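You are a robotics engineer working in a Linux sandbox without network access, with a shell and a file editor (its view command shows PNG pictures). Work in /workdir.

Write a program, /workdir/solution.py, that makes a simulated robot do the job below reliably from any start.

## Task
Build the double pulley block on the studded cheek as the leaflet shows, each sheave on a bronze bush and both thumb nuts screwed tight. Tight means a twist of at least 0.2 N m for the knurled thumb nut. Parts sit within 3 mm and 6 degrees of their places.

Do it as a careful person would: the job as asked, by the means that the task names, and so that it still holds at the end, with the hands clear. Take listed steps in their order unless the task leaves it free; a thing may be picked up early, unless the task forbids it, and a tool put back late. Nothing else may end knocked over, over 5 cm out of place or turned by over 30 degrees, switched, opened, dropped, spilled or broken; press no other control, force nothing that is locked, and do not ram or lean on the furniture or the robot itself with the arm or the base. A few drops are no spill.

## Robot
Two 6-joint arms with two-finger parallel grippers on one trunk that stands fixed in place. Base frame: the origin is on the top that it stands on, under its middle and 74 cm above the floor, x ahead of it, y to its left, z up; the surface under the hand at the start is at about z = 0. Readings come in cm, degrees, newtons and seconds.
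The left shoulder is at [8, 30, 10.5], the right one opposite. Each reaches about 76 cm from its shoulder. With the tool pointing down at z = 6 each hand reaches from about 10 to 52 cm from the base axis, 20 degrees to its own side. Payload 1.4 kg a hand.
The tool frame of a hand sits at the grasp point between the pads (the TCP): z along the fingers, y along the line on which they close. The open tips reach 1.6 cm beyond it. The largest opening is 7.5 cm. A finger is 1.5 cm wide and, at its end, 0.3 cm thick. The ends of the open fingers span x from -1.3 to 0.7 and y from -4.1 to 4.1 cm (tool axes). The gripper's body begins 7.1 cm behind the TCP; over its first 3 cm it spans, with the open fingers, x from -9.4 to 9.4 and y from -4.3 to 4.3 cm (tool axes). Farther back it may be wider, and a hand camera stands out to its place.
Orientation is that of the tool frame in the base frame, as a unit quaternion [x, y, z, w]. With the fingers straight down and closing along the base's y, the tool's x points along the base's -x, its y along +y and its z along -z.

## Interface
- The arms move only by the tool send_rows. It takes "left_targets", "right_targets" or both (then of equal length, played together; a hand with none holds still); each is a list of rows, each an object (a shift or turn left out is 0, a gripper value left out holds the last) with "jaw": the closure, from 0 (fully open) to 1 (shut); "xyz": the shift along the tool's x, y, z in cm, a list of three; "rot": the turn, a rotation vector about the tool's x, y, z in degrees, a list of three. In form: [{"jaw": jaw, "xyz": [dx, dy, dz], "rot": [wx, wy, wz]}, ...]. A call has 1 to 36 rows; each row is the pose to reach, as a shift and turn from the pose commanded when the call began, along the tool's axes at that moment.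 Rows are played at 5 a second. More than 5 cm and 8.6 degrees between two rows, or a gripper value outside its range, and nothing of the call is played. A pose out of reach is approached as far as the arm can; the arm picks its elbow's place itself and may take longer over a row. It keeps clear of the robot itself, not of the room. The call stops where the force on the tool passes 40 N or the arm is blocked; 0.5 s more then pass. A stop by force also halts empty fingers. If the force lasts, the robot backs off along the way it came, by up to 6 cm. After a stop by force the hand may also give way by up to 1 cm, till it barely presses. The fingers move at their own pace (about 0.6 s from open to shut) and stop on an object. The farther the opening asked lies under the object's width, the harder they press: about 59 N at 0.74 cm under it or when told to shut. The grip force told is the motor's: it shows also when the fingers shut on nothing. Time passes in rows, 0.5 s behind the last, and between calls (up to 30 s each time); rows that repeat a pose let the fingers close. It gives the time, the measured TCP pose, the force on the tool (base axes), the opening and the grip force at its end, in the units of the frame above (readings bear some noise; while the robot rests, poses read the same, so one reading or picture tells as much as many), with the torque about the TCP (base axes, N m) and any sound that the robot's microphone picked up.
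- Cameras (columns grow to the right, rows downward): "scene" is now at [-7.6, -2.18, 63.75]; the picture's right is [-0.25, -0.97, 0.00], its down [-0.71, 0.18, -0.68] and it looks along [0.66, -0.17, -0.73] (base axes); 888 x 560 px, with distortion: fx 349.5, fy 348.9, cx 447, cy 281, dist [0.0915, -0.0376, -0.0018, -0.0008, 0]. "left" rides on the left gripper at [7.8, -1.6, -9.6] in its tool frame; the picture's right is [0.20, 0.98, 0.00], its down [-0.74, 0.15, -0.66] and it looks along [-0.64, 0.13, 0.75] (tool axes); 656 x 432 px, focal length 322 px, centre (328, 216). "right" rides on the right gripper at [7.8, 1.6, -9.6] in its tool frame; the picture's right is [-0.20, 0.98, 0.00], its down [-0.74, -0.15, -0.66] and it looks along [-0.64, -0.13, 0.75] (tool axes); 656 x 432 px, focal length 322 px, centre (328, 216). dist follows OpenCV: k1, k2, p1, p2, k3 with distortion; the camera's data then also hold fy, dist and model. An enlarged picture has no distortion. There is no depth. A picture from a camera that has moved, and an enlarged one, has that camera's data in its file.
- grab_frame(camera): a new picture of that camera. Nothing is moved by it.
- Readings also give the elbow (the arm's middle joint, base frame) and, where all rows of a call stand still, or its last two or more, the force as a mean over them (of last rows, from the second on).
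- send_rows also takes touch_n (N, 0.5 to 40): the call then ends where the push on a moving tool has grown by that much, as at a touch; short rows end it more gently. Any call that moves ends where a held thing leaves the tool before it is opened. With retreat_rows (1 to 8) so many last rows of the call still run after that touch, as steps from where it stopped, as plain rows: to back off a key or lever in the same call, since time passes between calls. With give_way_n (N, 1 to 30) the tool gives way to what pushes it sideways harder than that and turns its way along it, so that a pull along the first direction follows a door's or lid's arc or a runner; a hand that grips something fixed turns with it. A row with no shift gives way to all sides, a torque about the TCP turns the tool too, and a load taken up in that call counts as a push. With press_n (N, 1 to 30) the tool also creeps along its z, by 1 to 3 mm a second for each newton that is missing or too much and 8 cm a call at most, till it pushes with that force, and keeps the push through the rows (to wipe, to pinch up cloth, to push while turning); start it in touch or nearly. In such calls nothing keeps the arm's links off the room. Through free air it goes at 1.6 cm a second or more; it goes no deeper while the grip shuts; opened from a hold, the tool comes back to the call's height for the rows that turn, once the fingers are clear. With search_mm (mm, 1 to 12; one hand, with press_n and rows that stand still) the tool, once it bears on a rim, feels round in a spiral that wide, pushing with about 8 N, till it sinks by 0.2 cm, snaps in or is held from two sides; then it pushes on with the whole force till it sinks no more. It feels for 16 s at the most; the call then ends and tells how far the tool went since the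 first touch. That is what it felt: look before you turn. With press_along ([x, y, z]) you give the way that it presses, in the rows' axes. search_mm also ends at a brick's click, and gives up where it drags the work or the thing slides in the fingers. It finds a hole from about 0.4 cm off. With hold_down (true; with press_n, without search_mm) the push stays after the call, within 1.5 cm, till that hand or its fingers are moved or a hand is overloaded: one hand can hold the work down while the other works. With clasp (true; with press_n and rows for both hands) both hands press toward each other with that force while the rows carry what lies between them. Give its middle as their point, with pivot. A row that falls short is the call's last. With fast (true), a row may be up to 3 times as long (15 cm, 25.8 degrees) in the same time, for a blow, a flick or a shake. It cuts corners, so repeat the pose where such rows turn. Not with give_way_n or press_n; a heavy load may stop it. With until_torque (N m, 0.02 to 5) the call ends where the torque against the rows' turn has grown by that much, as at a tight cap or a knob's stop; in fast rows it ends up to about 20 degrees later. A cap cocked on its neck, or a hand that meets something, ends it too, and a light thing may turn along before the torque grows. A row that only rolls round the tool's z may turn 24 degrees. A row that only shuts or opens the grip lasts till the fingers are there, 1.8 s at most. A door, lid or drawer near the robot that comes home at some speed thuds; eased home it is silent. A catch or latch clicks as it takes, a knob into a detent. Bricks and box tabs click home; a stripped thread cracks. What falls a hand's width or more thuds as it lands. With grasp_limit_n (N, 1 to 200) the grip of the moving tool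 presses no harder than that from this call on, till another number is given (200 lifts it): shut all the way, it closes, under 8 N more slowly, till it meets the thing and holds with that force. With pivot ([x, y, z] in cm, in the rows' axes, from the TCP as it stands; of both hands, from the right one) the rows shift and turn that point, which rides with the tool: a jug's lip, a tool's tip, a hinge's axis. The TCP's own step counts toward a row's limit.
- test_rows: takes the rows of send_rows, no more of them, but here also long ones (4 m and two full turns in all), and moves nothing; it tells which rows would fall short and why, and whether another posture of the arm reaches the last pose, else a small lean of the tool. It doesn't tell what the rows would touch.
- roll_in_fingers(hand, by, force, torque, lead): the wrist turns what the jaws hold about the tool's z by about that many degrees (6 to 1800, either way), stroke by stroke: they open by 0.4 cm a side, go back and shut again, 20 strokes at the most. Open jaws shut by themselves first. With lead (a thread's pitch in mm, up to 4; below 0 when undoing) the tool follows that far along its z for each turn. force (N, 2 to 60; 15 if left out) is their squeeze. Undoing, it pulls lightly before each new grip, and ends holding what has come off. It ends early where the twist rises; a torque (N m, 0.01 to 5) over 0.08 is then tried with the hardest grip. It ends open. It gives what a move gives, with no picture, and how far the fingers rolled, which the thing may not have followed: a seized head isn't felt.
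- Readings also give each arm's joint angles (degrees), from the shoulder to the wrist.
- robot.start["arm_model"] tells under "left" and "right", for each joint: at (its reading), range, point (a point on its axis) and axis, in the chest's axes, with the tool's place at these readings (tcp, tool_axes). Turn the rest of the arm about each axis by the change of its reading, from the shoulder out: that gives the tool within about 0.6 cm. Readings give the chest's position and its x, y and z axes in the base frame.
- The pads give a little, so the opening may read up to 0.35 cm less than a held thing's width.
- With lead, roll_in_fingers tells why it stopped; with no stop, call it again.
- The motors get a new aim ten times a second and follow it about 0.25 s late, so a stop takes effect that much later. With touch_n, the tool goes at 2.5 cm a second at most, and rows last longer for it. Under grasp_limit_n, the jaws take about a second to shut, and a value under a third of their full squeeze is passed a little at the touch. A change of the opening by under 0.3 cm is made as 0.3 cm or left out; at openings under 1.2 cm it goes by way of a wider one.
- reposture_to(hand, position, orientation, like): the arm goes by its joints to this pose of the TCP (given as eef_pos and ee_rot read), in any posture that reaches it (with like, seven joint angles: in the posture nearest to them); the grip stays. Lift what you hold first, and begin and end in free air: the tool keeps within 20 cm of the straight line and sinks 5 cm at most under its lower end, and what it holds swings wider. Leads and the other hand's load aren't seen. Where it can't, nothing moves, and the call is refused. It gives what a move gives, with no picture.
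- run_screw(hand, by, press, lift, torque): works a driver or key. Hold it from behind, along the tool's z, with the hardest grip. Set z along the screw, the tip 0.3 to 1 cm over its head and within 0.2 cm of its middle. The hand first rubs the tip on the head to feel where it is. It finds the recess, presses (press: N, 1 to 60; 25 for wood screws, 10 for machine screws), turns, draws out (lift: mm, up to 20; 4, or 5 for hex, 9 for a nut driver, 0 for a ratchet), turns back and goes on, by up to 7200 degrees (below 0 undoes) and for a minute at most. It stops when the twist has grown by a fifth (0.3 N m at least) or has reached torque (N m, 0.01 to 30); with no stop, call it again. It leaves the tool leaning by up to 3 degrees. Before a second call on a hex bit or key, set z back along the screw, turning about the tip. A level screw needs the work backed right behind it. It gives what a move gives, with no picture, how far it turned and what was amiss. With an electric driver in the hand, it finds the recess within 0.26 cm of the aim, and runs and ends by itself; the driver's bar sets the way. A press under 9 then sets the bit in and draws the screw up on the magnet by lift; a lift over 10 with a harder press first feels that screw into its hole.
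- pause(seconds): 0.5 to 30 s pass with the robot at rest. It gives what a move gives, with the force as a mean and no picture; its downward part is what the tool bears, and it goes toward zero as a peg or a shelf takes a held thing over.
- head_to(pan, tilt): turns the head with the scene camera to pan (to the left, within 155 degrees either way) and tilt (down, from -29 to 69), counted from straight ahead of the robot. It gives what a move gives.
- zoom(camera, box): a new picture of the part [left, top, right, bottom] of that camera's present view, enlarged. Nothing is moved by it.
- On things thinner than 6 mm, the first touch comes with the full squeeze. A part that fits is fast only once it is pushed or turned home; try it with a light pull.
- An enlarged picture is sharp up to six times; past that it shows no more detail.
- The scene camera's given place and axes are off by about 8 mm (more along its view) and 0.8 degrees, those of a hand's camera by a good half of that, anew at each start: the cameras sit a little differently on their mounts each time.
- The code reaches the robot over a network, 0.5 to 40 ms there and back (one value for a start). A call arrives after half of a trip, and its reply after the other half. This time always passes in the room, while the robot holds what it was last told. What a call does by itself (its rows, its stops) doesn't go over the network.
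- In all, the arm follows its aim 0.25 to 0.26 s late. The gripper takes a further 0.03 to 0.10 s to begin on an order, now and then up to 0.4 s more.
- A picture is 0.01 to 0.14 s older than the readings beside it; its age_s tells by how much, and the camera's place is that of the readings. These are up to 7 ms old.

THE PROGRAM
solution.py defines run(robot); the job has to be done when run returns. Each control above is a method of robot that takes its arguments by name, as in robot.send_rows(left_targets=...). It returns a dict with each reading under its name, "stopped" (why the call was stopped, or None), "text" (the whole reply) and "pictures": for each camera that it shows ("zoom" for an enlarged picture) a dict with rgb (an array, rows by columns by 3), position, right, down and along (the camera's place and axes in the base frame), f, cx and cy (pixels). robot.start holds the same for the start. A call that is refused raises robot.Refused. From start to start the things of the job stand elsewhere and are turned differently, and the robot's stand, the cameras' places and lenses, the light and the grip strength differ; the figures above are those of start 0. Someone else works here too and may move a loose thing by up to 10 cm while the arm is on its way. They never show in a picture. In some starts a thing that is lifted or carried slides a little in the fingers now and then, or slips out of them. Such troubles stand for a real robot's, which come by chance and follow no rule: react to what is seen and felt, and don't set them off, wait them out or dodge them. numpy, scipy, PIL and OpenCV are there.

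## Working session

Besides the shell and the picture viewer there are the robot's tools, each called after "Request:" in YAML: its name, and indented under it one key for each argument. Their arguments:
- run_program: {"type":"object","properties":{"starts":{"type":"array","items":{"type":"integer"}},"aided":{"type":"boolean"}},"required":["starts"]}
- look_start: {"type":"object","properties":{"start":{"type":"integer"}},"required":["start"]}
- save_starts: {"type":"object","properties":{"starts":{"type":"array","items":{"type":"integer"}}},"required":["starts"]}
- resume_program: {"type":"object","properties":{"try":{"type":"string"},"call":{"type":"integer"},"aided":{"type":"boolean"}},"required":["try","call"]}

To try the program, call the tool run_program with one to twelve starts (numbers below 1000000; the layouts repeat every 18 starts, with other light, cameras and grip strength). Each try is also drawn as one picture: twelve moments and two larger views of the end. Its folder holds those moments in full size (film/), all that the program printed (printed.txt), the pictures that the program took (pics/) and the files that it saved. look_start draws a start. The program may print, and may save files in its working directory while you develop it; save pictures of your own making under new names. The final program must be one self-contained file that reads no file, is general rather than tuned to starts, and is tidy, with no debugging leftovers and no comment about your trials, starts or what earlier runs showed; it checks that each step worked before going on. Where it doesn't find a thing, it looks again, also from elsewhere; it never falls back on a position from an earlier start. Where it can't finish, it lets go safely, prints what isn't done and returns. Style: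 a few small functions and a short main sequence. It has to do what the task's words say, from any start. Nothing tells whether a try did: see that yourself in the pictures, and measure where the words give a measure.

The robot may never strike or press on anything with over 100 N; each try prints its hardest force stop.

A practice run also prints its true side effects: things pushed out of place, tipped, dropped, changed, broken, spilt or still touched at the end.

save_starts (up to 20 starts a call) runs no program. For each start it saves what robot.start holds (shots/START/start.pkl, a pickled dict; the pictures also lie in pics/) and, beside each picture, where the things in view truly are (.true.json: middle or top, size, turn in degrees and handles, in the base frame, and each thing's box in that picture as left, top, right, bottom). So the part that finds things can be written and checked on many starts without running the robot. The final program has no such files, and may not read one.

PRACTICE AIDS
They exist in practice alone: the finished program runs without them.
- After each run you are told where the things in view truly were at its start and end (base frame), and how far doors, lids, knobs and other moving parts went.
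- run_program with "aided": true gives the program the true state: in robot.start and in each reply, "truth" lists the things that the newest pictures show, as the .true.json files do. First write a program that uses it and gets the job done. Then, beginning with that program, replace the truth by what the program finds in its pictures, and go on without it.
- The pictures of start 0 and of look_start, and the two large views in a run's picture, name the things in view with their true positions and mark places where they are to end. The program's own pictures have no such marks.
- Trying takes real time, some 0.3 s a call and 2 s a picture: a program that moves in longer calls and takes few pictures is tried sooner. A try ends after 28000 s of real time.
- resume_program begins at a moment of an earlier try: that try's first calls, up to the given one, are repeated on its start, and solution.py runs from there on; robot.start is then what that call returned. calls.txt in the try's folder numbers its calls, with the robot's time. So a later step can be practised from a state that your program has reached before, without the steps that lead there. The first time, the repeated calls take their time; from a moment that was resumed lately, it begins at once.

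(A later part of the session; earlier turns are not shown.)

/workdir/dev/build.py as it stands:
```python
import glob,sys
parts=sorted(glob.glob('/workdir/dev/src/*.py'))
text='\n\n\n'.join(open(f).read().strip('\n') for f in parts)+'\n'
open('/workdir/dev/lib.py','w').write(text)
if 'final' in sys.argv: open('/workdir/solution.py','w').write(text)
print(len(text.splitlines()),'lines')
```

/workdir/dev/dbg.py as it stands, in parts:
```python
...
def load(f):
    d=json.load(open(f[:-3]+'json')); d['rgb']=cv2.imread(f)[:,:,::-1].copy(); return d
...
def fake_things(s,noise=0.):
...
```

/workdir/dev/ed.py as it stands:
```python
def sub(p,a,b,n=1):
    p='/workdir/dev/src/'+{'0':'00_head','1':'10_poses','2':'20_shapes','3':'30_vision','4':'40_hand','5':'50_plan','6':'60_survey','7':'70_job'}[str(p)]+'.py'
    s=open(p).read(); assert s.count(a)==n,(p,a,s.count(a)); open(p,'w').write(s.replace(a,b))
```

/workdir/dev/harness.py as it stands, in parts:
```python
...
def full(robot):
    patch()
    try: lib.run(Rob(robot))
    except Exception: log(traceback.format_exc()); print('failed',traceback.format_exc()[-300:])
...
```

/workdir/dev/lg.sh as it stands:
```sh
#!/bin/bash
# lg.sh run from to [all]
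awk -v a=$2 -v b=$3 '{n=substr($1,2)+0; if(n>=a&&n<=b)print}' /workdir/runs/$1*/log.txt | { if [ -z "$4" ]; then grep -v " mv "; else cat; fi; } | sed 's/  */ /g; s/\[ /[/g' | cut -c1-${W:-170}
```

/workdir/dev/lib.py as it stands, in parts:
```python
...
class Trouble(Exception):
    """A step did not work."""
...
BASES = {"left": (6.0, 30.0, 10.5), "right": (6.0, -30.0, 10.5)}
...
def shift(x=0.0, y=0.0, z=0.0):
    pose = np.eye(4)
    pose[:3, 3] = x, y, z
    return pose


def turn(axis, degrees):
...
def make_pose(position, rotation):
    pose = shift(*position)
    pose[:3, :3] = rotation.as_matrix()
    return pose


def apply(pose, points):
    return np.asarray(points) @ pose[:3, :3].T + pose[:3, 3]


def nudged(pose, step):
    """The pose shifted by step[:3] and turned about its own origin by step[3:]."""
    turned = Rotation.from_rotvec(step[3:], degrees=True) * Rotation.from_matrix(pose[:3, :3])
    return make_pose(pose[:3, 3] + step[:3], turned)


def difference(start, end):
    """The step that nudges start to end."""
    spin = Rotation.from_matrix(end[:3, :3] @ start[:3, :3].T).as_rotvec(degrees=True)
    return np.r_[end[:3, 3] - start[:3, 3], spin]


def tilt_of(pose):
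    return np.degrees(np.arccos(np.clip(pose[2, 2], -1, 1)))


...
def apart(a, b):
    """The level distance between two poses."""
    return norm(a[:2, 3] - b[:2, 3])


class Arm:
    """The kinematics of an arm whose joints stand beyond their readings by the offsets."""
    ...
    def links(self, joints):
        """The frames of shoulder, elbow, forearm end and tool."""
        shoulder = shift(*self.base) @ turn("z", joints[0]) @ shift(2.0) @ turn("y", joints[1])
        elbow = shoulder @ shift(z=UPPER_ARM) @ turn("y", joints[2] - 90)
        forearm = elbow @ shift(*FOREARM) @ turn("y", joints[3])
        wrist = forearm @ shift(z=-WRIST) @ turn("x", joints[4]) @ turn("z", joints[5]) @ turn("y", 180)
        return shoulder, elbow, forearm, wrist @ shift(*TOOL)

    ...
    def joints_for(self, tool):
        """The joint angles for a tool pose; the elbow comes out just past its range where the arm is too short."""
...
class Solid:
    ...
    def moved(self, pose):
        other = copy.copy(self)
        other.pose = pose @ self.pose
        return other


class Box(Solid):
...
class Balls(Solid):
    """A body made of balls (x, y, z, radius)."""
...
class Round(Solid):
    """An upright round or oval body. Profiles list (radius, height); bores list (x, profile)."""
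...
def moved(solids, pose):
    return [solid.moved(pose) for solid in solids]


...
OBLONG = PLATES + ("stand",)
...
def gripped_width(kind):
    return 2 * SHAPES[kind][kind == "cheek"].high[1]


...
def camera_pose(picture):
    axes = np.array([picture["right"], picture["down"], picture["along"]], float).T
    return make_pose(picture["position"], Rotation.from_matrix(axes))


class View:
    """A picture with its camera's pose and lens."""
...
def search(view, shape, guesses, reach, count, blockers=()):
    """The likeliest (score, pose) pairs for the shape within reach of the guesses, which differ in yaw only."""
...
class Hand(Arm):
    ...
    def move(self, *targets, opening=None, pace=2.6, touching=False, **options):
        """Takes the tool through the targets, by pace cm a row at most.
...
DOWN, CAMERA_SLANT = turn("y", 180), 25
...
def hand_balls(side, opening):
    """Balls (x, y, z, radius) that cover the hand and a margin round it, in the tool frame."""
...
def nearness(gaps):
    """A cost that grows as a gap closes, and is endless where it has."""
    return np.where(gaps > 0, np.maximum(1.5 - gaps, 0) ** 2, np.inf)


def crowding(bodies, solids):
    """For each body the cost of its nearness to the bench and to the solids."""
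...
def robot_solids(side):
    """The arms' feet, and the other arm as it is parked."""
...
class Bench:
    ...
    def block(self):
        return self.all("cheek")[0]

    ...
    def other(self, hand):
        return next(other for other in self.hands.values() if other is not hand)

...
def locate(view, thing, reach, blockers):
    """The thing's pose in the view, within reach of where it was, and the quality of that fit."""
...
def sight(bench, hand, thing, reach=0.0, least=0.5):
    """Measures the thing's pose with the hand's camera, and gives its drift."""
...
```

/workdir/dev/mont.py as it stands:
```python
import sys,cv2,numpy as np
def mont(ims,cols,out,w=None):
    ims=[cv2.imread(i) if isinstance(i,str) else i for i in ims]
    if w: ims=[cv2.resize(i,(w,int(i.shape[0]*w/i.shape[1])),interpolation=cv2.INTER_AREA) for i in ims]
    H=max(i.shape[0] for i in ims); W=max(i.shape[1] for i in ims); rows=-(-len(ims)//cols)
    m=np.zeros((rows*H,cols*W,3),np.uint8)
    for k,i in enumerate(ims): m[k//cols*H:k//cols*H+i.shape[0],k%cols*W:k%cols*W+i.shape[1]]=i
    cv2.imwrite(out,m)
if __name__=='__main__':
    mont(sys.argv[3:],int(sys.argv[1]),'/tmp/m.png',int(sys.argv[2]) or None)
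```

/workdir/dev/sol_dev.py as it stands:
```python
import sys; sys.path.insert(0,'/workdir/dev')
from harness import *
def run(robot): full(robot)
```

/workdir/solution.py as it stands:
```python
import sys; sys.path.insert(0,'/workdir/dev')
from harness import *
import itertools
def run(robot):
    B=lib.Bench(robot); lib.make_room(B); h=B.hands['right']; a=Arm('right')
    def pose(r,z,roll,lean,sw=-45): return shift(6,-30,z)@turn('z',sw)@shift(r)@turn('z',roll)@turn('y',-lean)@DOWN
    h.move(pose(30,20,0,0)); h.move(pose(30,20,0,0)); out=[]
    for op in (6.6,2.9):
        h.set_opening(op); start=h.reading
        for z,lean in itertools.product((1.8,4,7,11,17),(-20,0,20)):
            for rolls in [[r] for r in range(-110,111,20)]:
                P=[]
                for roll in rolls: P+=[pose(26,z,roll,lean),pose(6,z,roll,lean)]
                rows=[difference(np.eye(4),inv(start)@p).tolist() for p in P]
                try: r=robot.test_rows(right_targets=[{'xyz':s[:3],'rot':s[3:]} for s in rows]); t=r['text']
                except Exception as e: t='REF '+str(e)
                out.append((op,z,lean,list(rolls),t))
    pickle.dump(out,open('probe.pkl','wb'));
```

```bash
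cd /workdir; export PYTHONPATH=dev:$PYTHONPATH OMP_NUM_THREADS=1; cp dev/sol_dev.py solution.py; cat > dev/t37.py <<'E'
from dbg import *
import re,itertools
out=pickle.load(open('runs/033_start0/probe.pkl','rb')); a=Arm('right')
def pose(r,z,roll,lean,sw=-45): return shift(6,-30,z)@turn('z',sw)@shift(r)@turn('z',roll)@turn('y',-lean)@DOWN
D=[]
for op,z,lean,rolls,t in out:
    m=re.search(r'row (\d): ([^;]*); short by ([\d.]+) cm and ([\d.]+)',t)
    if m and m[1]=='2' and 'body' in m[2]:
        T=pose(6+float(m[3]),z,rolls[0],lean); J=a.joints_for(T); sh=a.links(J)[0]; b=hand_balls('right',op)
        P=apply(inv(sh)@T,b[:,:3]); d=norm(np.minimum(P,[np.inf,np.inf,0]),axis=1)-b[:,3]
        D.append((op,z,lean,rolls[0],6+float(m[3]),float(m[4]),T,J,d.min(),b[d.argmin()],P[d.argmin()]))
if __name__=='__main__':
  for op in (6.6,2.9):
    for lean in (-20,0,20):
        print('op',op,'lean',lean)
        for z in (1.8,4,7,11,17):
            row={d[3]:d for d in D if d[:3]==(op,z,lean)}
            print('%4.1f'%z,' '.join(('%4.1f/%3.1f%s'%(row[r][4],row[r][8],'c' if row[r][9][0]>1 else 'f' if row[r][9][2]>-6 else 'b') if r in row else '    -    ') for r in range(-110,111,20)))
E
python3 dev/t37.py
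```

```text
op 6.6 lean -20
 1.8 17.4/9.0f 14.9/7.2f 13.2/6.8f 12.7/8.3f 11.3/6.0c 11.2/4.3c 12.9/4.7c 12.9/4.9c 11.8/5.1c 10.5/4.8f 12.0/4.8f 12.7/5.4f
 4.0 15.6/6.5f 14.1/5.8f 12.5/5.5f 11.9/7.0f 11.5/6.4c 10.6/4.0c 11.8/3.9c 11.8/4.1c 10.7/4.5c 11.0/4.2f 12.4/4.2f 13.4/4.6f
 7.0 13.0/3.7f 11.7/3.8f 10.9/3.9f 11.1/6.0f 11.1/6.5c 10.3/4.3c 10.5/3.5c 10.0/3.3c  9.5/4.2c 10.7/3.7f 11.7/3.8f 13.2/3.9f
11.0 11.3/3.6f 10.4/3.9f 10.4/4.7f     -         -         -         -         -         -     10.0/4.4f 10.4/3.9f 11.5/3.8f
17.0     -         -         -         -         -         -         -         -         -         -         -         -    
op 6.6 lean 0
 1.8 15.5/6.6f 14.4/6.5f 12.9/5.4f 13.2/7.0f 12.1/5.3c 14.6/4.4c 16.6/5.0c 15.7/5.1c 11.9/4.9c 12.3/4.9f 12.6/5.0f 13.7/5.1f
 4.0 13.7/4.3f 13.1/4.6f 12.4/4.1f 12.1/5.5f 11.6/5.5c 13.8/4.2c 16.1/4.9c 15.0/5.0c 11.1/4.6f 12.5/4.2f 12.9/4.4f 13.9/4.5f
 7.0 12.6/3.6f 12.1/3.9f 11.9/3.9f 11.2/4.8f 11.2/6.0c 11.4/3.6c 14.0/4.1c 12.9/4.3c 10.7/4.4f 11.7/3.7f 11.9/3.7f 12.9/3.9f
11.0 11.0/4.4f 10.8/4.7f 10.7/4.7f 10.0/4.9f  8.8/5.0f  7.1/3.2c 10.1/3.3c  8.9/3.6c 10.2/5.1f 10.5/4.5f 10.7/4.6f     -    
17.0     -         -         -         -         -         -         -         -         -         -         -         -    
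op 6.6 lean 20
 1.8 13.3/4.3f 13.4/5.4f 13.2/5.3f 13.5/6.0b 13.3/5.3c 18.4/5.8c 20.1/6.0c 17.9/5.7c 12.4/4.9b 12.9/5.1f 13.4/5.4f 13.6/4.5f
 4.0 13.0/3.8f 13.0/4.4f 13.4/4.4f 12.8/4.7f 12.1/4.7c 18.1/5.1c 20.0/5.6c 17.6/5.1c 13.1/5.0f 13.5/4.5f 13.0/4.4f 13.2/4.0f
 7.0 12.0/3.6f 12.1/3.8f 12.7/3.8f 11.9/4.0f 10.8/5.0b 15.8/4.0c 18.7/4.9c 16.0/4.5c 12.2/4.3f 12.9/4.0f 12.1/3.8f     -    
11.0     -         -     10.5/4.0f  9.7/4.4f  8.3/4.6f  6.8/2.9c 15.1/4.3c  8.6/3.7c 10.0/4.6f 10.7/4.1f     -         -    
17.0     -         -         -         -         -         -         -         -         -         -         -         -    
op 2.9 lean -20
 1.8 15.4/7.8b 13.0/6.7b 11.1/6.3b 10.6/7.2f 10.1/5.1c 11.2/4.3c 12.9/4.7c 12.9/4.9c 11.8/5.1c  9.0/4.5b 10.1/4.1b 11.1/4.1b
 4.0 14.0/6.2b 12.3/5.9b 10.5/5.1f  9.7/5.8f  9.5/4.9c 10.4/3.9c 11.8/3.9c 11.8/4.1c 10.9/4.7c  9.7/4.3f 10.4/4.1b 11.4/3.9b
 7.0 10.9/3.7f  9.6/3.7f  9.4/4.0f  8.5/4.4f  8.7/5.0c  8.8/3.4c 10.5/3.5c 10.0/3.3c  8.4/3.4c  9.3/3.9f  9.6/3.7f 11.0/3.8f
11.0     -         -         -         -         -         -         -         -         -         -         -         -    
17.0     -         -         -         -         -         -         -         -         -         -         -         -    
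op 2.9 lean 0
 1.8 13.9/6.0b 12.6/5.7b 11.0/4.5b 10.9/5.3b 10.7/4.6c 14.6/4.4c 16.6/5.0c 15.7/5.1c 11.9/4.9c 10.5/4.1b 10.8/4.0b 11.8/4.1b
 4.0 11.8/4.1b 11.3/4.4b 10.7/4.1f 10.0/4.3f  9.7/4.5c 13.6/4.1c 16.1/4.9c 15.0/5.0c 10.2/4.4c 10.7/4.1f 11.0/4.2b 11.9/4.2b
 7.0 10.8/3.7f 10.1/3.8f 10.3/4.0f  9.7/4.2f  8.8/4.8f 11.4/3.6c 14.0/4.1c 12.9/4.3c  9.6/4.1f 10.2/3.9f  9.9/3.6f 11.0/3.9f
11.0     -      9.0/4.9f  8.8/4.6f  8.9/5.0f  8.6/5.1f  7.7/3.4c 10.1/3.3c  8.4/3.3c  8.8/4.9f  8.7/4.5f  8.8/4.7f     -    
17.0     -         -         -         -         -         -         -         -         -         -         -         -    
op 2.9 lean 20
 1.8 11.6/4.1b 11.7/4.7b 11.9/4.5b 12.1/4.6b 11.8/4.2c 18.4/5.8c 20.1/6.0c 17.9/5.7c 11.8/4.3b 11.3/3.9b 11.5/4.5b     -    
 4.0 11.1/3.8f 11.1/4.2b 11.7/4.2b 11.9/4.3b 11.7/4.5c 18.1/5.1c 20.0/5.6c 17.6/5.1c 12.0/4.4b 11.6/4.1b 11.3/4.4b     -    
 7.0 10.1/3.6f 10.4/4.0f 11.0/3.9f 11.0/4.0f 10.2/4.5f 15.8/4.0c 18.7/4.9c 16.0/4.5c 11.2/4.2f 11.1/4.0f 10.1/3.7f     -    
11.0     -         -      9.0/4.3f  8.9/4.5f  8.4/4.7f  7.7/3.0c 15.1/4.3c  8.6/3.7c  9.1/4.6f  9.1/4.3f     -         -    
17.0     -         -         -         -         -         -         -         -         -         -         -         -    
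```

```bash
cd /workdir; export PYTHONPATH=dev:$PYTHONPATH OMP_NUM_THREADS=1; python3 - <<'E'
from t37 import *
box=Box([6-3.7,-40,0],[6+3.7,-20,5.3])
for d in sorted(D,key=lambda d:-d[8])[:45]:
    b=hand_balls('right',d[0]); W=apply(d[6],b[:,:3]); g=box.gap(W)-b[:,3]
    print(d[:4],'r%.1f d%.1f'%(d[4],d[8]),'gap %.1f'%g.min(),W[g.argmin()],b[g.argmin()],'| sh',d[10],'J2 %.0f'%d[7][1])
g=[(box.gap(apply(d[6],hand_balls('right',d[0])[:,:3]))-hand_balls('right',d[0])[:,3]).min() for d in D]; print(np.sort(g)[:30])
E
```

```text
(6.6, 1.8, -20, -110) r17.4 d9.0 gap -0.6 [  9.34 -39.64   5.21] [-5.41 -6.21 -5.6   0.51] | sh [ 6.36  3.14 -6.3 ] J2 -14
(6.6, 1.8, -20, -50) r12.7 d8.3 gap -0.2 [  9.86 -39.06   4.91] [ 0.57 -5.09 -3.1   0.36] | sh [ 8.03 -1.44 -3.34] J2 -1
(2.9, 1.8, -20, -110) r15.4 d7.8 gap -0.6 [  8.7  -39.9    5.21] [-5.41 -4.36 -5.6   0.51] | sh [ 7.45  3.55 -4.95] J2 -18
(6.6, 1.8, -20, -90) r14.9 d7.2 gap -0.7 [  9.39 -39.33   4.53] [-3.01 -5.9  -4.    0.42] | sh [ 5.45  3.63 -4.13] J2 -9
(2.9, 1.8, -20, -50) r10.6 d7.2 gap -0.6 [  9.24 -39.65   5.14] [-1.22 -4.05 -4.    0.42] | sh [ 6.71 -0.21 -3.83] J2 -5
(6.6, 4, -20, -50) r11.9 d7.0 gap 0.2 [  9.86 -39.52   5.8 ] [-0.79 -4.44 -2.2   0.31] | sh [ 6.96 -1.38 -2.44] J2 -5
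(6.6, 1.8, 0, -50) r13.2 d7.0 gap 0.1 [  9.51 -38.25   5.8 ] [ 0.57 -5.9  -4.    0.42] | sh [ 5.18 -1.81 -5.18] J2 -20
(6.6, 1.8, -20, -70) r13.2 d6.8 gap -0.6 [  8.92 -39.12   5.14] [-1.22 -5.9  -4.    0.42] | sh [ 6.22  0.83 -3.78] J2 -5
(2.9, 1.8, -20, -90) r13.0 d6.7 gap -0.8 [  9.36 -39.3    4.53] [-3.01 -4.05 -4.    0.42] | sh [ 7.04  3.4  -3.31] J2 -12
(6.6, 1.8, 0, -110) r15.5 d6.6 gap 0.1 [  8.49 -38.4    5.8 ] [-6.6  -5.9  -4.    0.42] | sh [ 4.44 -0.63 -5.48] J2 -25
(6.6, 1.8, 0, -90) r14.4 d6.5 gap -0.5 [  9.53 -39.64   4.9 ] [-4.32 -5.09 -3.1   0.36] | sh [ 4.49  1.03 -5.34] J2 -24
(6.6, 7, -20, -30) r11.1 d6.5 gap 0.5 [ 10.19 -37.71   5.69] [ 0.57 -3.5   1.6   0.08] | sh [6.23 5.35 7.52] J2 -7
(6.6, 4, -20, -110) r15.6 d6.5 gap -0.5 [  4.96 -39.93   5.3 ] [-9.4  -6.1  -4.8   0.46] | sh [ 4.82  2.67 -4.34] J2 -20
(6.6, 4, -20, -30) r11.5 d6.4 gap 0.2 [ 10.16 -39.14   5.51] [ 0.57 -4.1  -1.4   0.26] | sh [5.97 5.41 4.91] J2 -3
(2.9, 1.8, -20, -70) r11.1 d6.3 gap -0.6 [  9.11 -38.42   5.14] [-1.22 -4.05 -4.    0.42] | sh [ 7.43  1.49 -2.91] J2 -9
(2.9, 4, -20, -110) r14.0 d6.2 gap -0.2 [  7.33 -39.43   5.5 ] [-6.6  -4.05 -4.    0.42] | sh [ 6.61  3.26 -3.11] J2 -23
(6.6, 7, 0, -30) r11.2 d6.0 gap 0.6 [ 10.39 -38.27   5.4 ] [ 0.57 -3.5   1.6   0.08] | sh [4.91 5.99 4.36] J2 -27
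(2.9, 1.8, 0, -110) r13.9 d6.0 gap 0.1 [  8.14 -38.95   5.8 ] [-6.6  -4.05 -4.    0.42] | sh [ 6.22 -0.26 -4.77] J2 -29
(6.6, 1.8, 20, 10) r20.1 d6.0 gap 2.3 [ 12.44 -36.81   8.15] [ 7.8  1.6 -9.6  1.7] | sh [ 6.06 -0.13 -4.81] J2 -21
(2.9, 1.8, 20, 10) r20.1 d6.0 gap 2.3 [ 12.44 -36.81   8.15] [ 7.8  1.6 -9.6  1.7] | sh [ 6.06 -0.13 -4.81] J2 -21
(6.6, 1.8, -20, -30) r11.3 d6.0 gap -0.5 [  9.21 -39.81   4.91] [ 0.57 -5.09 -3.1   0.36] | sh [5.54 5.38 2.96] J2 -0
(6.6, 7, -20, -50) r11.1 d6.0 gap 0.5 [ 10.25 -38.01   5.55] [-0.95 -3.58  1.2   0.1 ] | sh [ 6.27 -1.24 -0.64] J2 -10
(6.6, 1.8, 20, -50) r13.5 d6.0 gap -0.3 [  9.83 -37.14   5.36] [ 0.57 -5.9  -4.    0.42] | sh [ 5.26 -1.4  -5.54] J2 -36
(2.9, 4, -20, -90) r12.3 d5.9 gap -0.2 [  8.78 -40.03   5.43] [-4.32 -3.24 -3.1   0.36] | sh [ 6.79  3.22 -1.54] J2 -17
(6.6, 4, -20, -90) r14.1 d5.8 gap -0.2 [  8.75 -39.99   5.43] [-4.32 -5.09 -3.1   0.36] | sh [ 4.88  3.38 -2.23] J2 -13
(2.9, 4, -20, -50) r9.7 d5.8 gap 0.0 [ 10.04 -39.4    5.33] [-2.15 -2.59 -2.2   0.31] | sh [ 5.93 -0.41 -2.09] J2 -10
(6.6, 1.8, 20, -10) r18.4 d5.8 gap 3.7 [ 14.23 -33.4    8.15] [ 7.8  1.6 -9.6  1.7] | sh [ 4.65  3.29 -4.83] J2 -26
(2.9, 1.8, 20, -10) r18.4 d5.8 gap 3.7 [ 14.23 -33.4    8.15] [ 7.8  1.6 -9.6  1.7] | sh [ 4.65  3.29 -4.83] J2 -26
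(6.6, 1.8, 20, 30) r17.9 d5.7 gap 1.2 [  8.82 -38.36   8.15] [ 7.8  1.6 -9.6  1.7] | sh [ 4.47 -3.55 -4.75] J2 -26
(2.9, 1.8, 20, 30) r17.9 d5.7 gap 1.2 [  8.82 -38.36   8.15] [ 7.8  1.6 -9.6  1.7] | sh [ 4.47 -3.55 -4.75] J2 -26
(2.9, 1.8, 0, -90) r12.6 d5.7 gap -0.5 [  9.56 -39.68   4.9 ] [-4.32 -3.24 -3.1   0.36] | sh [ 5.57  2.59 -4.29] J2 -29
(6.6, 4, 20, 10) r20.0 d5.6 gap 4.0 [ 12.37 -36.74  10.35] [ 7.8  1.6 -9.6  1.7] | sh [ 6.63 -0.13 -2.98] J2 -23
(2.9, 4, 20, 10) r20.0 d5.6 gap 4.0 [ 12.37 -36.74  10.35] [ 7.8  1.6 -9.6  1.7] | sh [ 6.63 -0.13 -2.98] J2 -23
(6.6, 4, -20, -70) r12.5 d5.5 gap -0.3 [  9.64 -39.48   5.33] [-2.15 -4.44 -2.2   0.31] | sh [ 5.65  0.64 -1.97] J2 -9
(6.6, 4, 0, -50) r12.1 d5.5 gap 0.4 [ 10.32 -39.96   5.4 ] [-1.77 -4.1  -1.4   0.26] | sh [ 4.7  -1.93 -3.16] J2 -25
(6.6, 4, 0, -30) r11.6 d5.5 gap 0.1 [ 10.09 -38.71   5.4 ] [ 0.57 -4.1  -1.4   0.26] | sh [3.86 6.03 1.67] J2 -24
(6.6, 1.8, 0, -70) r12.9 d5.4 gap -0.6 [  9.2  -39.78   4.9 ] [-3.1  -5.09 -3.1   0.36] | sh [ 3.37  0.37 -4.87] J2 -24
(6.6, 1.8, 20, -90) r13.4 d5.4 gap 0.5 [ 10.54 -38.14   5.07] [-3.51 -4.44 -2.2   0.31] | sh [ 3.37 -2.12 -4.33] J2 -28
(6.6, 1.8, 20, 90) r13.4 d5.4 gap -0.2 [  9.96 -36.65   5.36] [ 0.57  5.9  -4.    0.42] | sh [ 3.37  2.12 -4.33] J2 -28
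(6.6, 1.8, -20, 110) r12.7 d5.4 gap 0.1 [  9.98 -35.73   5.75] [ 0.57  5.9  -4.    0.42] | sh [ 1.03 -3.38 -4.68] J2 -23
(2.9, 1.8, 0, -50) r10.9 d5.3 gap 0.1 [  9.57 -38.57   5.8 ] [-1.22 -4.05 -4.    0.42] | sh [ 5.83 -0.36 -4.1 ] J2 -26
(6.6, 1.8, 20, -70) r13.2 d5.3 gap 0.2 [  9.94 -38.86   5.77] [-3.1  -5.09 -3.1   0.36] | sh [ 1.83 -0.57 -5.49] J2 -33
(6.6, 1.8, 0, -30) r12.1 d5.3 gap -0.6 [  9.49 -39.32   4.9 ] [ 0.57 -5.09 -3.1   0.36] | sh [ 3.46  6.08 -0.35] J2 -21
(6.6, 1.8, 20, -30) r13.3 d5.3 gap -0.4 [  9.21 -39.09   5.36] [ 0.57 -5.9  -4.    0.42] | sh [ 2.76  5.15 -3.61] J2 -40
(6.6, 1.8, 0, 110) r13.7 d5.1 gap 0.2 [ 10.1  -37.71   5.8 ] [ 0.57  5.9  -4.    0.42] | sh [ 2.48  0.87 -5.01] J2 -30
[-0.76 -0.72 -0.6  -0.6  -0.58 -0.58 -0.58 -0.58 -0.57 -0.55 -0.54 -0.53 -0.5  -0.47 -0.35 -0.35 -0.31 -0.28 -0.27 -0.23 -0.22 -0.21 -0.2  -0.19 -0.17 -0.15 -0.11  0.03
  0.04  0.08]
```

```bash
cd /workdir; export PYTHONPATH=dev:$PYTHONPATH OMP_NUM_THREADS=1; cp -r dev/src dev/src_ctx5; python3 - <<'E'
from ed import sub
sub(5,'''    """The arms' feet, and the other arm as it is parked."""''','''    """The other arm as it is parked."""''')
sub(5,'''    feet = [Round([(5.5, 0), (5.5, 14)]).moved(shift(x, y)) for x, y, _ in BASES.values()]
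    return feet + [Balls(np.c_[line, np.full(len(line), 7.0)])]''','''    return moved(FOOT, shift(*other.base[:2])) + [Balls(np.c_[line, np.full(len(line), 7.0)])]''')
sub(5,'def robot_solids(side)','def parked_arm(side)')
sub(5,'''    return crowding(bodies, solids + robot_solids(arm.side)) + nearness(from_upper_arm - 5.2) + stretch''','''    robot = moved(FOOT, shift(*arm.base[:2])) + parked_arm(arm.side)
    return crowding(bodies, solids + robot) + nearness(from_upper_arm - 5.2) + stretch''')
sub(5,'''PAD = np.array(''','''FOOT = [Round([(5.5, 0), (5.5, 14)]), Box([-4, -10.4, 0], [4, 10.4, 5.7])]
PAD = np.array(''')
sub(4,'''            if self.load and self.opening < gripped_width(self.load.kind) - 0.6:
                thing, self.load = self.load, None
                thing.lost = True
                raise Trouble(f"the {thing.kind} is not in the fingers")
            if reply["stopped"]:
                return reply
''','''            stopped = reply["stopped"] or ""
            if self.load and ("left the tool" in stopped or self.opening < gripped_width(self.load.kind) - 0.6):
                thing, self.load = self.load, None
                thing.lost = True
                raise Trouble(f"the {thing.kind} is not in the fingers")
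            if "the force" in stopped or "blocked" in stopped:
                raise Trouble(f"the {self.side} hand has met something")
            if stopped:
                return reply
''')
sub(4,'''        """Works the tool onto the target against the joints' friction."""
        for _ in range(5):
            miss = difference(self.pose, target)
            if norm(miss * [1, 1, 0.5, 0.04, 0.04, 0.06]) < tolerance:
                break
            self.move(target)
''','''        """Works the tool onto the target against the joints' friction, but not against what holds it far off."""
        before = np.inf
        for _ in range(5):
            miss = norm(difference(self.pose, target) * [1, 1, 0.5, 0.04, 0.04, 0.06])
            if miss < tolerance or miss > max(0.6, 0.8 * before):
                break
            self.move(target)
            before = miss
''')
sub(6,'''        if hand.move(*way, opening=opening)["stopped"]:
            break
''','''        hand.move(*way, opening=opening)
''')
E
python3 dev/build.py; grep -h STOPPED runs/0{2[5-9],3}*/log.txt | sed 's/.*stopped in row [0-9]* ([a-z]* hand)//; s/[0-9.]\+/N/g' | cut -c1-100 | sort | uniq -c
W=150 dev/lg.sh 031_start104 985 1040 | grep -v SORT; W=150 dev/lg.sh 031_start96 636 648; W=150 dev/lg.sh 031_start96 683 691;  W=150 dev/lg.sh 031_start96 765 779
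```

```text
1508 lines
      9 : the force on the tool passed its limit at N N (the readings are from after the stop) (hand on the 
     11 : the force on the tool passed its limit at N N (the readings are from after the stop); the commande
      2 : the held thing left the tool; the commanded pose is now the measured one
     54 : the torque grew by the amount asked; the commanded pose is now the measured one
[985 1191] hold washer q0.72 [0.02 0. -0.03 -0.03 0.39 0.04] op 2.12
[986 1191] see r cheek q0.51 [-0.03 -0.1 -0.01 0.19 -0.14 -0.44] z0.06 tilt0.4 true[-0.26 -0.15] REL r washer 0.06 0.14 -0.07
[990 1195] glance q0.43 [0. 0.] off [-4.71 -0. 8.11] REL r washer 0.19 0.16 -0.00
[996 1204] hold washer q0.69 [-0.01 -0. 0.02 -0.14 -0.14 1.29] op 2.12
[997 1204] see r cheek q0.49 [0. 0. 0. 0. 0. 0.] z0.06 tilt0.4 true[-0.26 -0.15] REL r washer 0.19 0.24 -0.06
[997 1204] SETBACK the cheek is not where it was < attempt add_part put_on thread_on sight
[1029 1216] hold washer q0.70 [-0.03 -0. 0.04 -0.05 -0.25 2.22] op 2.12
[1032 1254] see r cheek q0.55 [0.4 -0.14 0.04 -0.16 0.54 1.45] z0.04 tilt0.6 true[-0.42 -0.22] REL r washer 0.02 0.05 -0.09
[1035 1256] hold washer q0.68 [0.04 0. -0.05 -0.22 0.41 0.07] op 2.12
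[1036 1256] see r cheek q0.50 [0. 0. 0. 0. 0. 0.] z0.04 tilt0.6 true[-0.42 -0.22] REL r washer -0.01 0.05 -0.03
[1036 1256] SETBACK the cheek is not where it was < attempt add_part put_on thread_on sight
[636 840] see r nut q0.65 [-0.05 0.01 0.08 -0.04 0.08 -0. ] z-0.01 tilt0.3 true[1.32 0.24] 
[642 846] hold nut q0.67 [0.14 -0.04 -0.02 0.79 0.65 0.02] op 2.3
[644 850] see r cheek q0.51 [-0.12 0.05 0.13 -0.12 -0.08 0.54] z0.38 tilt0.1 true[1.4 0.12] REL r nut 0.19 0.04 -0.07
[646 853] hold nut q0.66 [-0.01 0. 0.05 -0.31 -0.63 0.2 ] op 2.3
[647 853] see r cheek q0.47 [0. 0. 0. 0. 0. 0.] z0.38 tilt0.1 true[1.4 0.12] REL r nut 0.21 -0.04 -0.14
[647 853] SETBACK the cheek is not where it was < attempt add_part put_on thread_on sight
[686 869] SORT le(55,-10,0.0)0 ra(32,-35,0.0)0 st(45,-10,0.0)0 ch(18,4,0.0)106
[687 869] hold nut q0.61 [-0.01 -0.01 0.01 0.38 -0.01 0.48] op 2.3
[690 913] see r cheek q0.48 [0. 0. 0. 0. 0. 0.] z0.00 tilt0.0 true[1.28 0.48] REL r nut 0.32 -0.34 0.24
[690 913] SETBACK the cheek is not where it was < attempt add_part put_on sight
[765 1004] glance q0.53 [0.07 0.02] off [-4.7 -0.03 8.07] REL l nut -0.04 -0.01 -0.13
[769 1008] see l cheek q0.58 [-0.01 -0.05 0.07 -0.84 -0.08 0.36] z0.21 tilt0.7 true[1.22 0.34] 
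[770 1008] seat nut q0.64 dz -0.15
[770 1008] CHECKPOINT 18 real 1942 cpu 441 [0.1 -0. 1.3 4.7 -0.2 3.3] [-0. -0.1 0.3 2. -1.8 -0.6] [0.9 0. ]
[770 1008] STEP 18 tightening a nut
[770 1008] plan right 30 -90 lean50 [-110. -22. 153. -53. 49. -105.]
[772 1020] see l cheek q0.44 [-0.04 -0.12 0.34 0.01 0.54 -0.29] z0.55 tilt0.7 true[1.26 0.46] 
[778 1035] see r cheek q0.49 [0. 0. 0. 0. 0. 0.] z0.55 tilt0.7 true[1.26 0.46] 
[778 1035] SETBACK the cheek is not where it was < attempt tighten sight
```

```bash
cd /workdir; export PYTHONPATH=dev:$PYTHONPATH OMP_NUM_THREADS=1; cat > dev/pv.py <<'E'
from dbg import *
import glob,re,functools
@functools.lru_cache(None)
def index(run):
    calls=[l.split() for l in open(f'/workdir/runs/{run}/calls.txt') if l[0].isdigit()]
    pics=sorted([f for f in glob.glob(f'/workdir/runs/{run}/pics/*zoom.json') if 'true' not in f],key=lambda f:int(os.path.basename(f).split('_')[0]))
    return dict(zip([int(c[0]) for c in calls if c[-1]=='zoom'],pics))
def hand_view(run,call,h):
    """sets the hand's reading from the picture (approx) and gives the view"""
    p=load(index(run)[call][:-4]+'png')
    T=camera_pose(p)@inv(MOUNT[h.side]); h.reading=T
    return View(p,h.pose@h.mount)
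def _m(pos,r,d,a): return make_pose(pos,Rotation.from_matrix(np.array([r,d,a]).T))
MOUNT={'left':_m([7.8,-1.6,-9.6],[.2,.98,0],[-.74,.15,-.66],[-.64,.13,.75]),'right':_m([7.8,1.6,-9.6],[-.2,.98,0],[-.74,-.15,-.66],[-.64,-.13,.75])}
E
cat > dev/t38.py <<'E'
from pv import *
rng=np.random.default_rng(0)
for run in sys.argv[1:]:
    L=open(f'runs/{run}/log.txt').read().split('\n'); cp=None; rows=[]
    for l in L:
        m=re.match(r'\[(\d+) \d+\] CHECKPOINT (\d+)',l)
        if m: cp=int(m[2])
        m=re.match(r'\[(\d+) \d+\]\s+see (\w) cheek q([\d.]+)',l)
        if m and cp: rows.append((cp,int(m[1]),m[2],float(m[3])))
    print(run,' '.join('%d:%.2f-%.2f'%(c,min(r[3] for r in rows if r[0]==c),max(r[3] for r in rows if r[0]==c)) for c in sorted({r[0] for r in rows})))
    out=[]
    for cp in (6,11,15,18):
        B,_=pickle.load(open(f'runs/{run}/cp_{cp}.pkl','rb')); r=[r for r in rows if r[0]==cp][0]; h=B.hands['left' if r[2]=='l' else 'right']
        h.opening=2.3; v=hand_view(run,r[1],h); b=B.block; P,q=locate(v,b,2.5,h.solids); F=[]
        for k in range(6):
            t=copy.copy(b); a=rng.uniform(0,6.28); t.pose=shift(*(rng.uniform(3,6)*np.array([np.cos(a),np.sin(a)])))@P if k<3 else P@turn('z',rng.uniform(25,155))
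            F.append(locate(v,t,1.5,h.solids)[1])
        out.append('%d: T%.2f F %s'%(cp,q,' '.join('%.2f'%f for f in F)))
    print('   ',' | '.join(out),flush=True)
E
python3 dev/t38.py 031_start96 031_start104 031_start101 031_start94
```

```text
031_start96 1:0.74-0.76 2:0.26-0.81 4:0.75-0.82 5:0.72-0.78 6:0.71-0.74 7:0.66-0.72 8:0.59-0.64 9:0.63-0.65 10:0.59-0.70 11:0.63-0.68 12:0.63-0.66 13:0.53-0.59 14:0.54-0.59 15:0.62-0.71 16:0.53-0.58 17:0.47-0.58 18:0.44-0.66 19:0.56-0.72
    6: T0.72 F 0.23 0.38 0.24 0.52 0.55 0.55 | 11: T0.67 F 0.29 0.27 0.29 0.52 0.52 0.47 | 15: T0.54 F 0.23 0.22 0.22 0.31 0.35 0.30 | 18: T0.46 F 0.26 0.22 0.23 0.25 0.33 0.24
031_start104 1:0.73-0.79 2:0.72-0.80 4:0.74-0.81 5:0.70-0.74 6:0.68-0.72 7:0.59-0.67 8:0.58-0.68 9:0.57-0.61 10:0.57-0.65 11:0.60-0.63 12:0.56-0.59 13:0.55-0.65 14:0.60-0.65 15:0.49-0.58 16:0.64-0.70 17:0.53-0.61 18:0.55-0.67 19:0.59-0.77
    6: T0.70 F 0.29 0.40 0.35 0.59 0.57 0.59 | 11: T0.61 F 0.30 0.29 0.30 0.52 0.51 0.52 | 15: T0.55 F 0.30 0.28 0.29 0.30 0.30 0.31 | 18: T0.63 F 0.27 0.35 0.33 0.35 0.31 0.37
031_start101 1:0.73-0.79 2:0.76-0.84 4:0.74-0.79 5:0.72-0.76 6:0.63-0.69 7:0.63-0.67 8:0.66-0.68 9:0.68-0.72 10:0.72-0.73 11:0.73-0.73 12:0.66-0.71 13:0.63-0.68 14:0.61-0.65 15:0.56-0.62 16:0.59-0.64 17:0.56-0.60 18:0.61-0.65 19:0.60-0.75
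    6: T0.68 F 0.27 0.23 0.22 0.55 0.48 0.66 | 11: T0.71 F 0.27 0.40 0.34 0.55 0.58 0.59 | 15: T0.55 F 0.44 0.26 0.30 0.30 0.23 0.21 | 18: T0.67 F 0.21 0.23 0.20 0.27 0.23 0.27
031_start94 1:0.75-0.76 2:0.73-0.83 4:0.72-0.76 5:0.63-0.77 6:0.62-0.66 7:0.64-0.70 8:0.58-0.66 9:0.63-0.66 10:0.59-0.70 11:0.56-0.57 12:0.60-0.62 13:0.57-0.61 14:0.63-0.68 15:0.57-0.65 16:0.63-0.66 17:0.58-0.65 18:0.58-0.70 19:0.57-0.76
    6: T0.67 F 0.21 0.20 0.19 0.47 0.45 0.50 | 11: T0.54 F 0.24 0.22 0.36 0.54 0.44 0.47 | 15: T0.54 F 0.20 0.25 0.24 0.32 0.33 0.32 | 18: T0.71 F 0.38 0.34 0.32 0.34 0.27 0.26
```

```bash
cd /workdir; export PYTHONPATH=dev:$PYTHONPATH OMP_NUM_THREADS=1; python3 - <<'E'
from ed import sub
sub(6,'''    turns = [nudged(start, [0, 0, 0, 0, 0, yaw]) for yaw in (range(-12, 13, 4) if thing.kind in OBLONG else [0])]
''','''    swivel = 0 if thing.kind not in OBLONG else 12 if reach <= 2 else 80
    turns = [nudged(start, [0, 0, 0, 0, 0, yaw]) for yaw in range(-swivel, swivel + 1, 4)]
''')
sub(6,'def sight(bench, hand, thing, reach=0.0, least=0.5):','def sight(bench, hand, thing, reach=0.0):')
sub(6,'''    if quality < least:
        thing.lost = True
        bench.refuted.append(copy.copy(thing))
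''','''    if quality < (0.41 if thing.parts else 0.5):
        bench.doubt(thing)
''')
sub(6,'if quality > 0.45:\n        block.pose','if quality > 0.41:\n        block.pose')
sub(7,'sight(bench, hand, block, 1.5, least=0.4)','sight(bench, hand, block, 1.5)')
sub(6,'''    def correct(self, seen, drift):''','''    def doubt(self, thing):
        """Has the thing looked for anew, rather elsewhere."""
        thing.lost = True
        self.refuted.append(copy.copy(thing))

    def doubts(self, kind, pose):
        return sum(old.kind == kind and apart(old.pose, pose) < 2.5 and abs(tilt_of(old.pose) - tilt_of(pose)) < 20
                   for old in self.refuted)

    def correct(self, seen, drift):''')
sub(6,'''        doubts = sum(old.kind == kind and apart(old.pose, pose) < 2.5 and abs(tilt_of(old.pose) - tilt_of(pose)) < 20
                     for old in bench.refuted)
        return (OBLONG + (kind,)).index(kind), 0.15 * doubts - merit
''','''        return (OBLONG + (kind,)).index(kind), 0.15 * bench.doubts(kind, pose) - merit
''')
sub(7,'''    raise Trouble(f"there is no way to grip the {thing.kind}")''','''    bench.doubt(thing)
    raise Trouble(f"there is no way to grip the {thing.kind}")''')
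sub(6,'for y in range(-80, 81, 20)]','for y in range(-60, 61, 20)]')
E
python3 dev/build.py; python3 - <<'E'
from dbg import *
ys=[];
for s in range(18):
    T=[t for t in fake_things(s) if t.kind not in('leaflet','pole','rack')]; P=np.array([t.pose[:2,3] for t in T]); print(s,P.min(0),P.max(0),end=' | ')
E
```

```text
1516 lines
0 [ 19.9 -35.3] [51.7 29.6] | 1 [  8.8  -37.25] [61.4 15.2] | 2 [  8.4  -34.02] [64.3 10.3] | 3 [ 15.1 -25.3] [57.5 37.8] | 4 [ 12.7 -30.3] [51.5 26.5] | 5 [ 21.8 -35.3] [46.55 33.4 ] | 6 [ 15.3 -35.3] [49.4 25.9] | 7 [ 17.1 -39. ] [60.9 15.5] | 8 [ 14.1 -44.7] [64.  21.7] | 9 [ 11.3  -44.62] [72.5  4.5] | 10 [ 12.6 -32.4] [57.3 26.7] | 11 [ 14.4 -35.7] [48.4 28.2] | 12 [ 13.7 -30.3] [45.9 31.8] | 13 [ 21.9 -35.2] [48.3 32.2] | 14 [  3.3 -60.3] [54.3  3.1] | 15 [ 19.4 -35.3] [48.9 15. ] | 16 [ 13.4 -46.2] [62.5 26.4] | 17 [  4.5 -37.1] [57.3 13. ] | 
```

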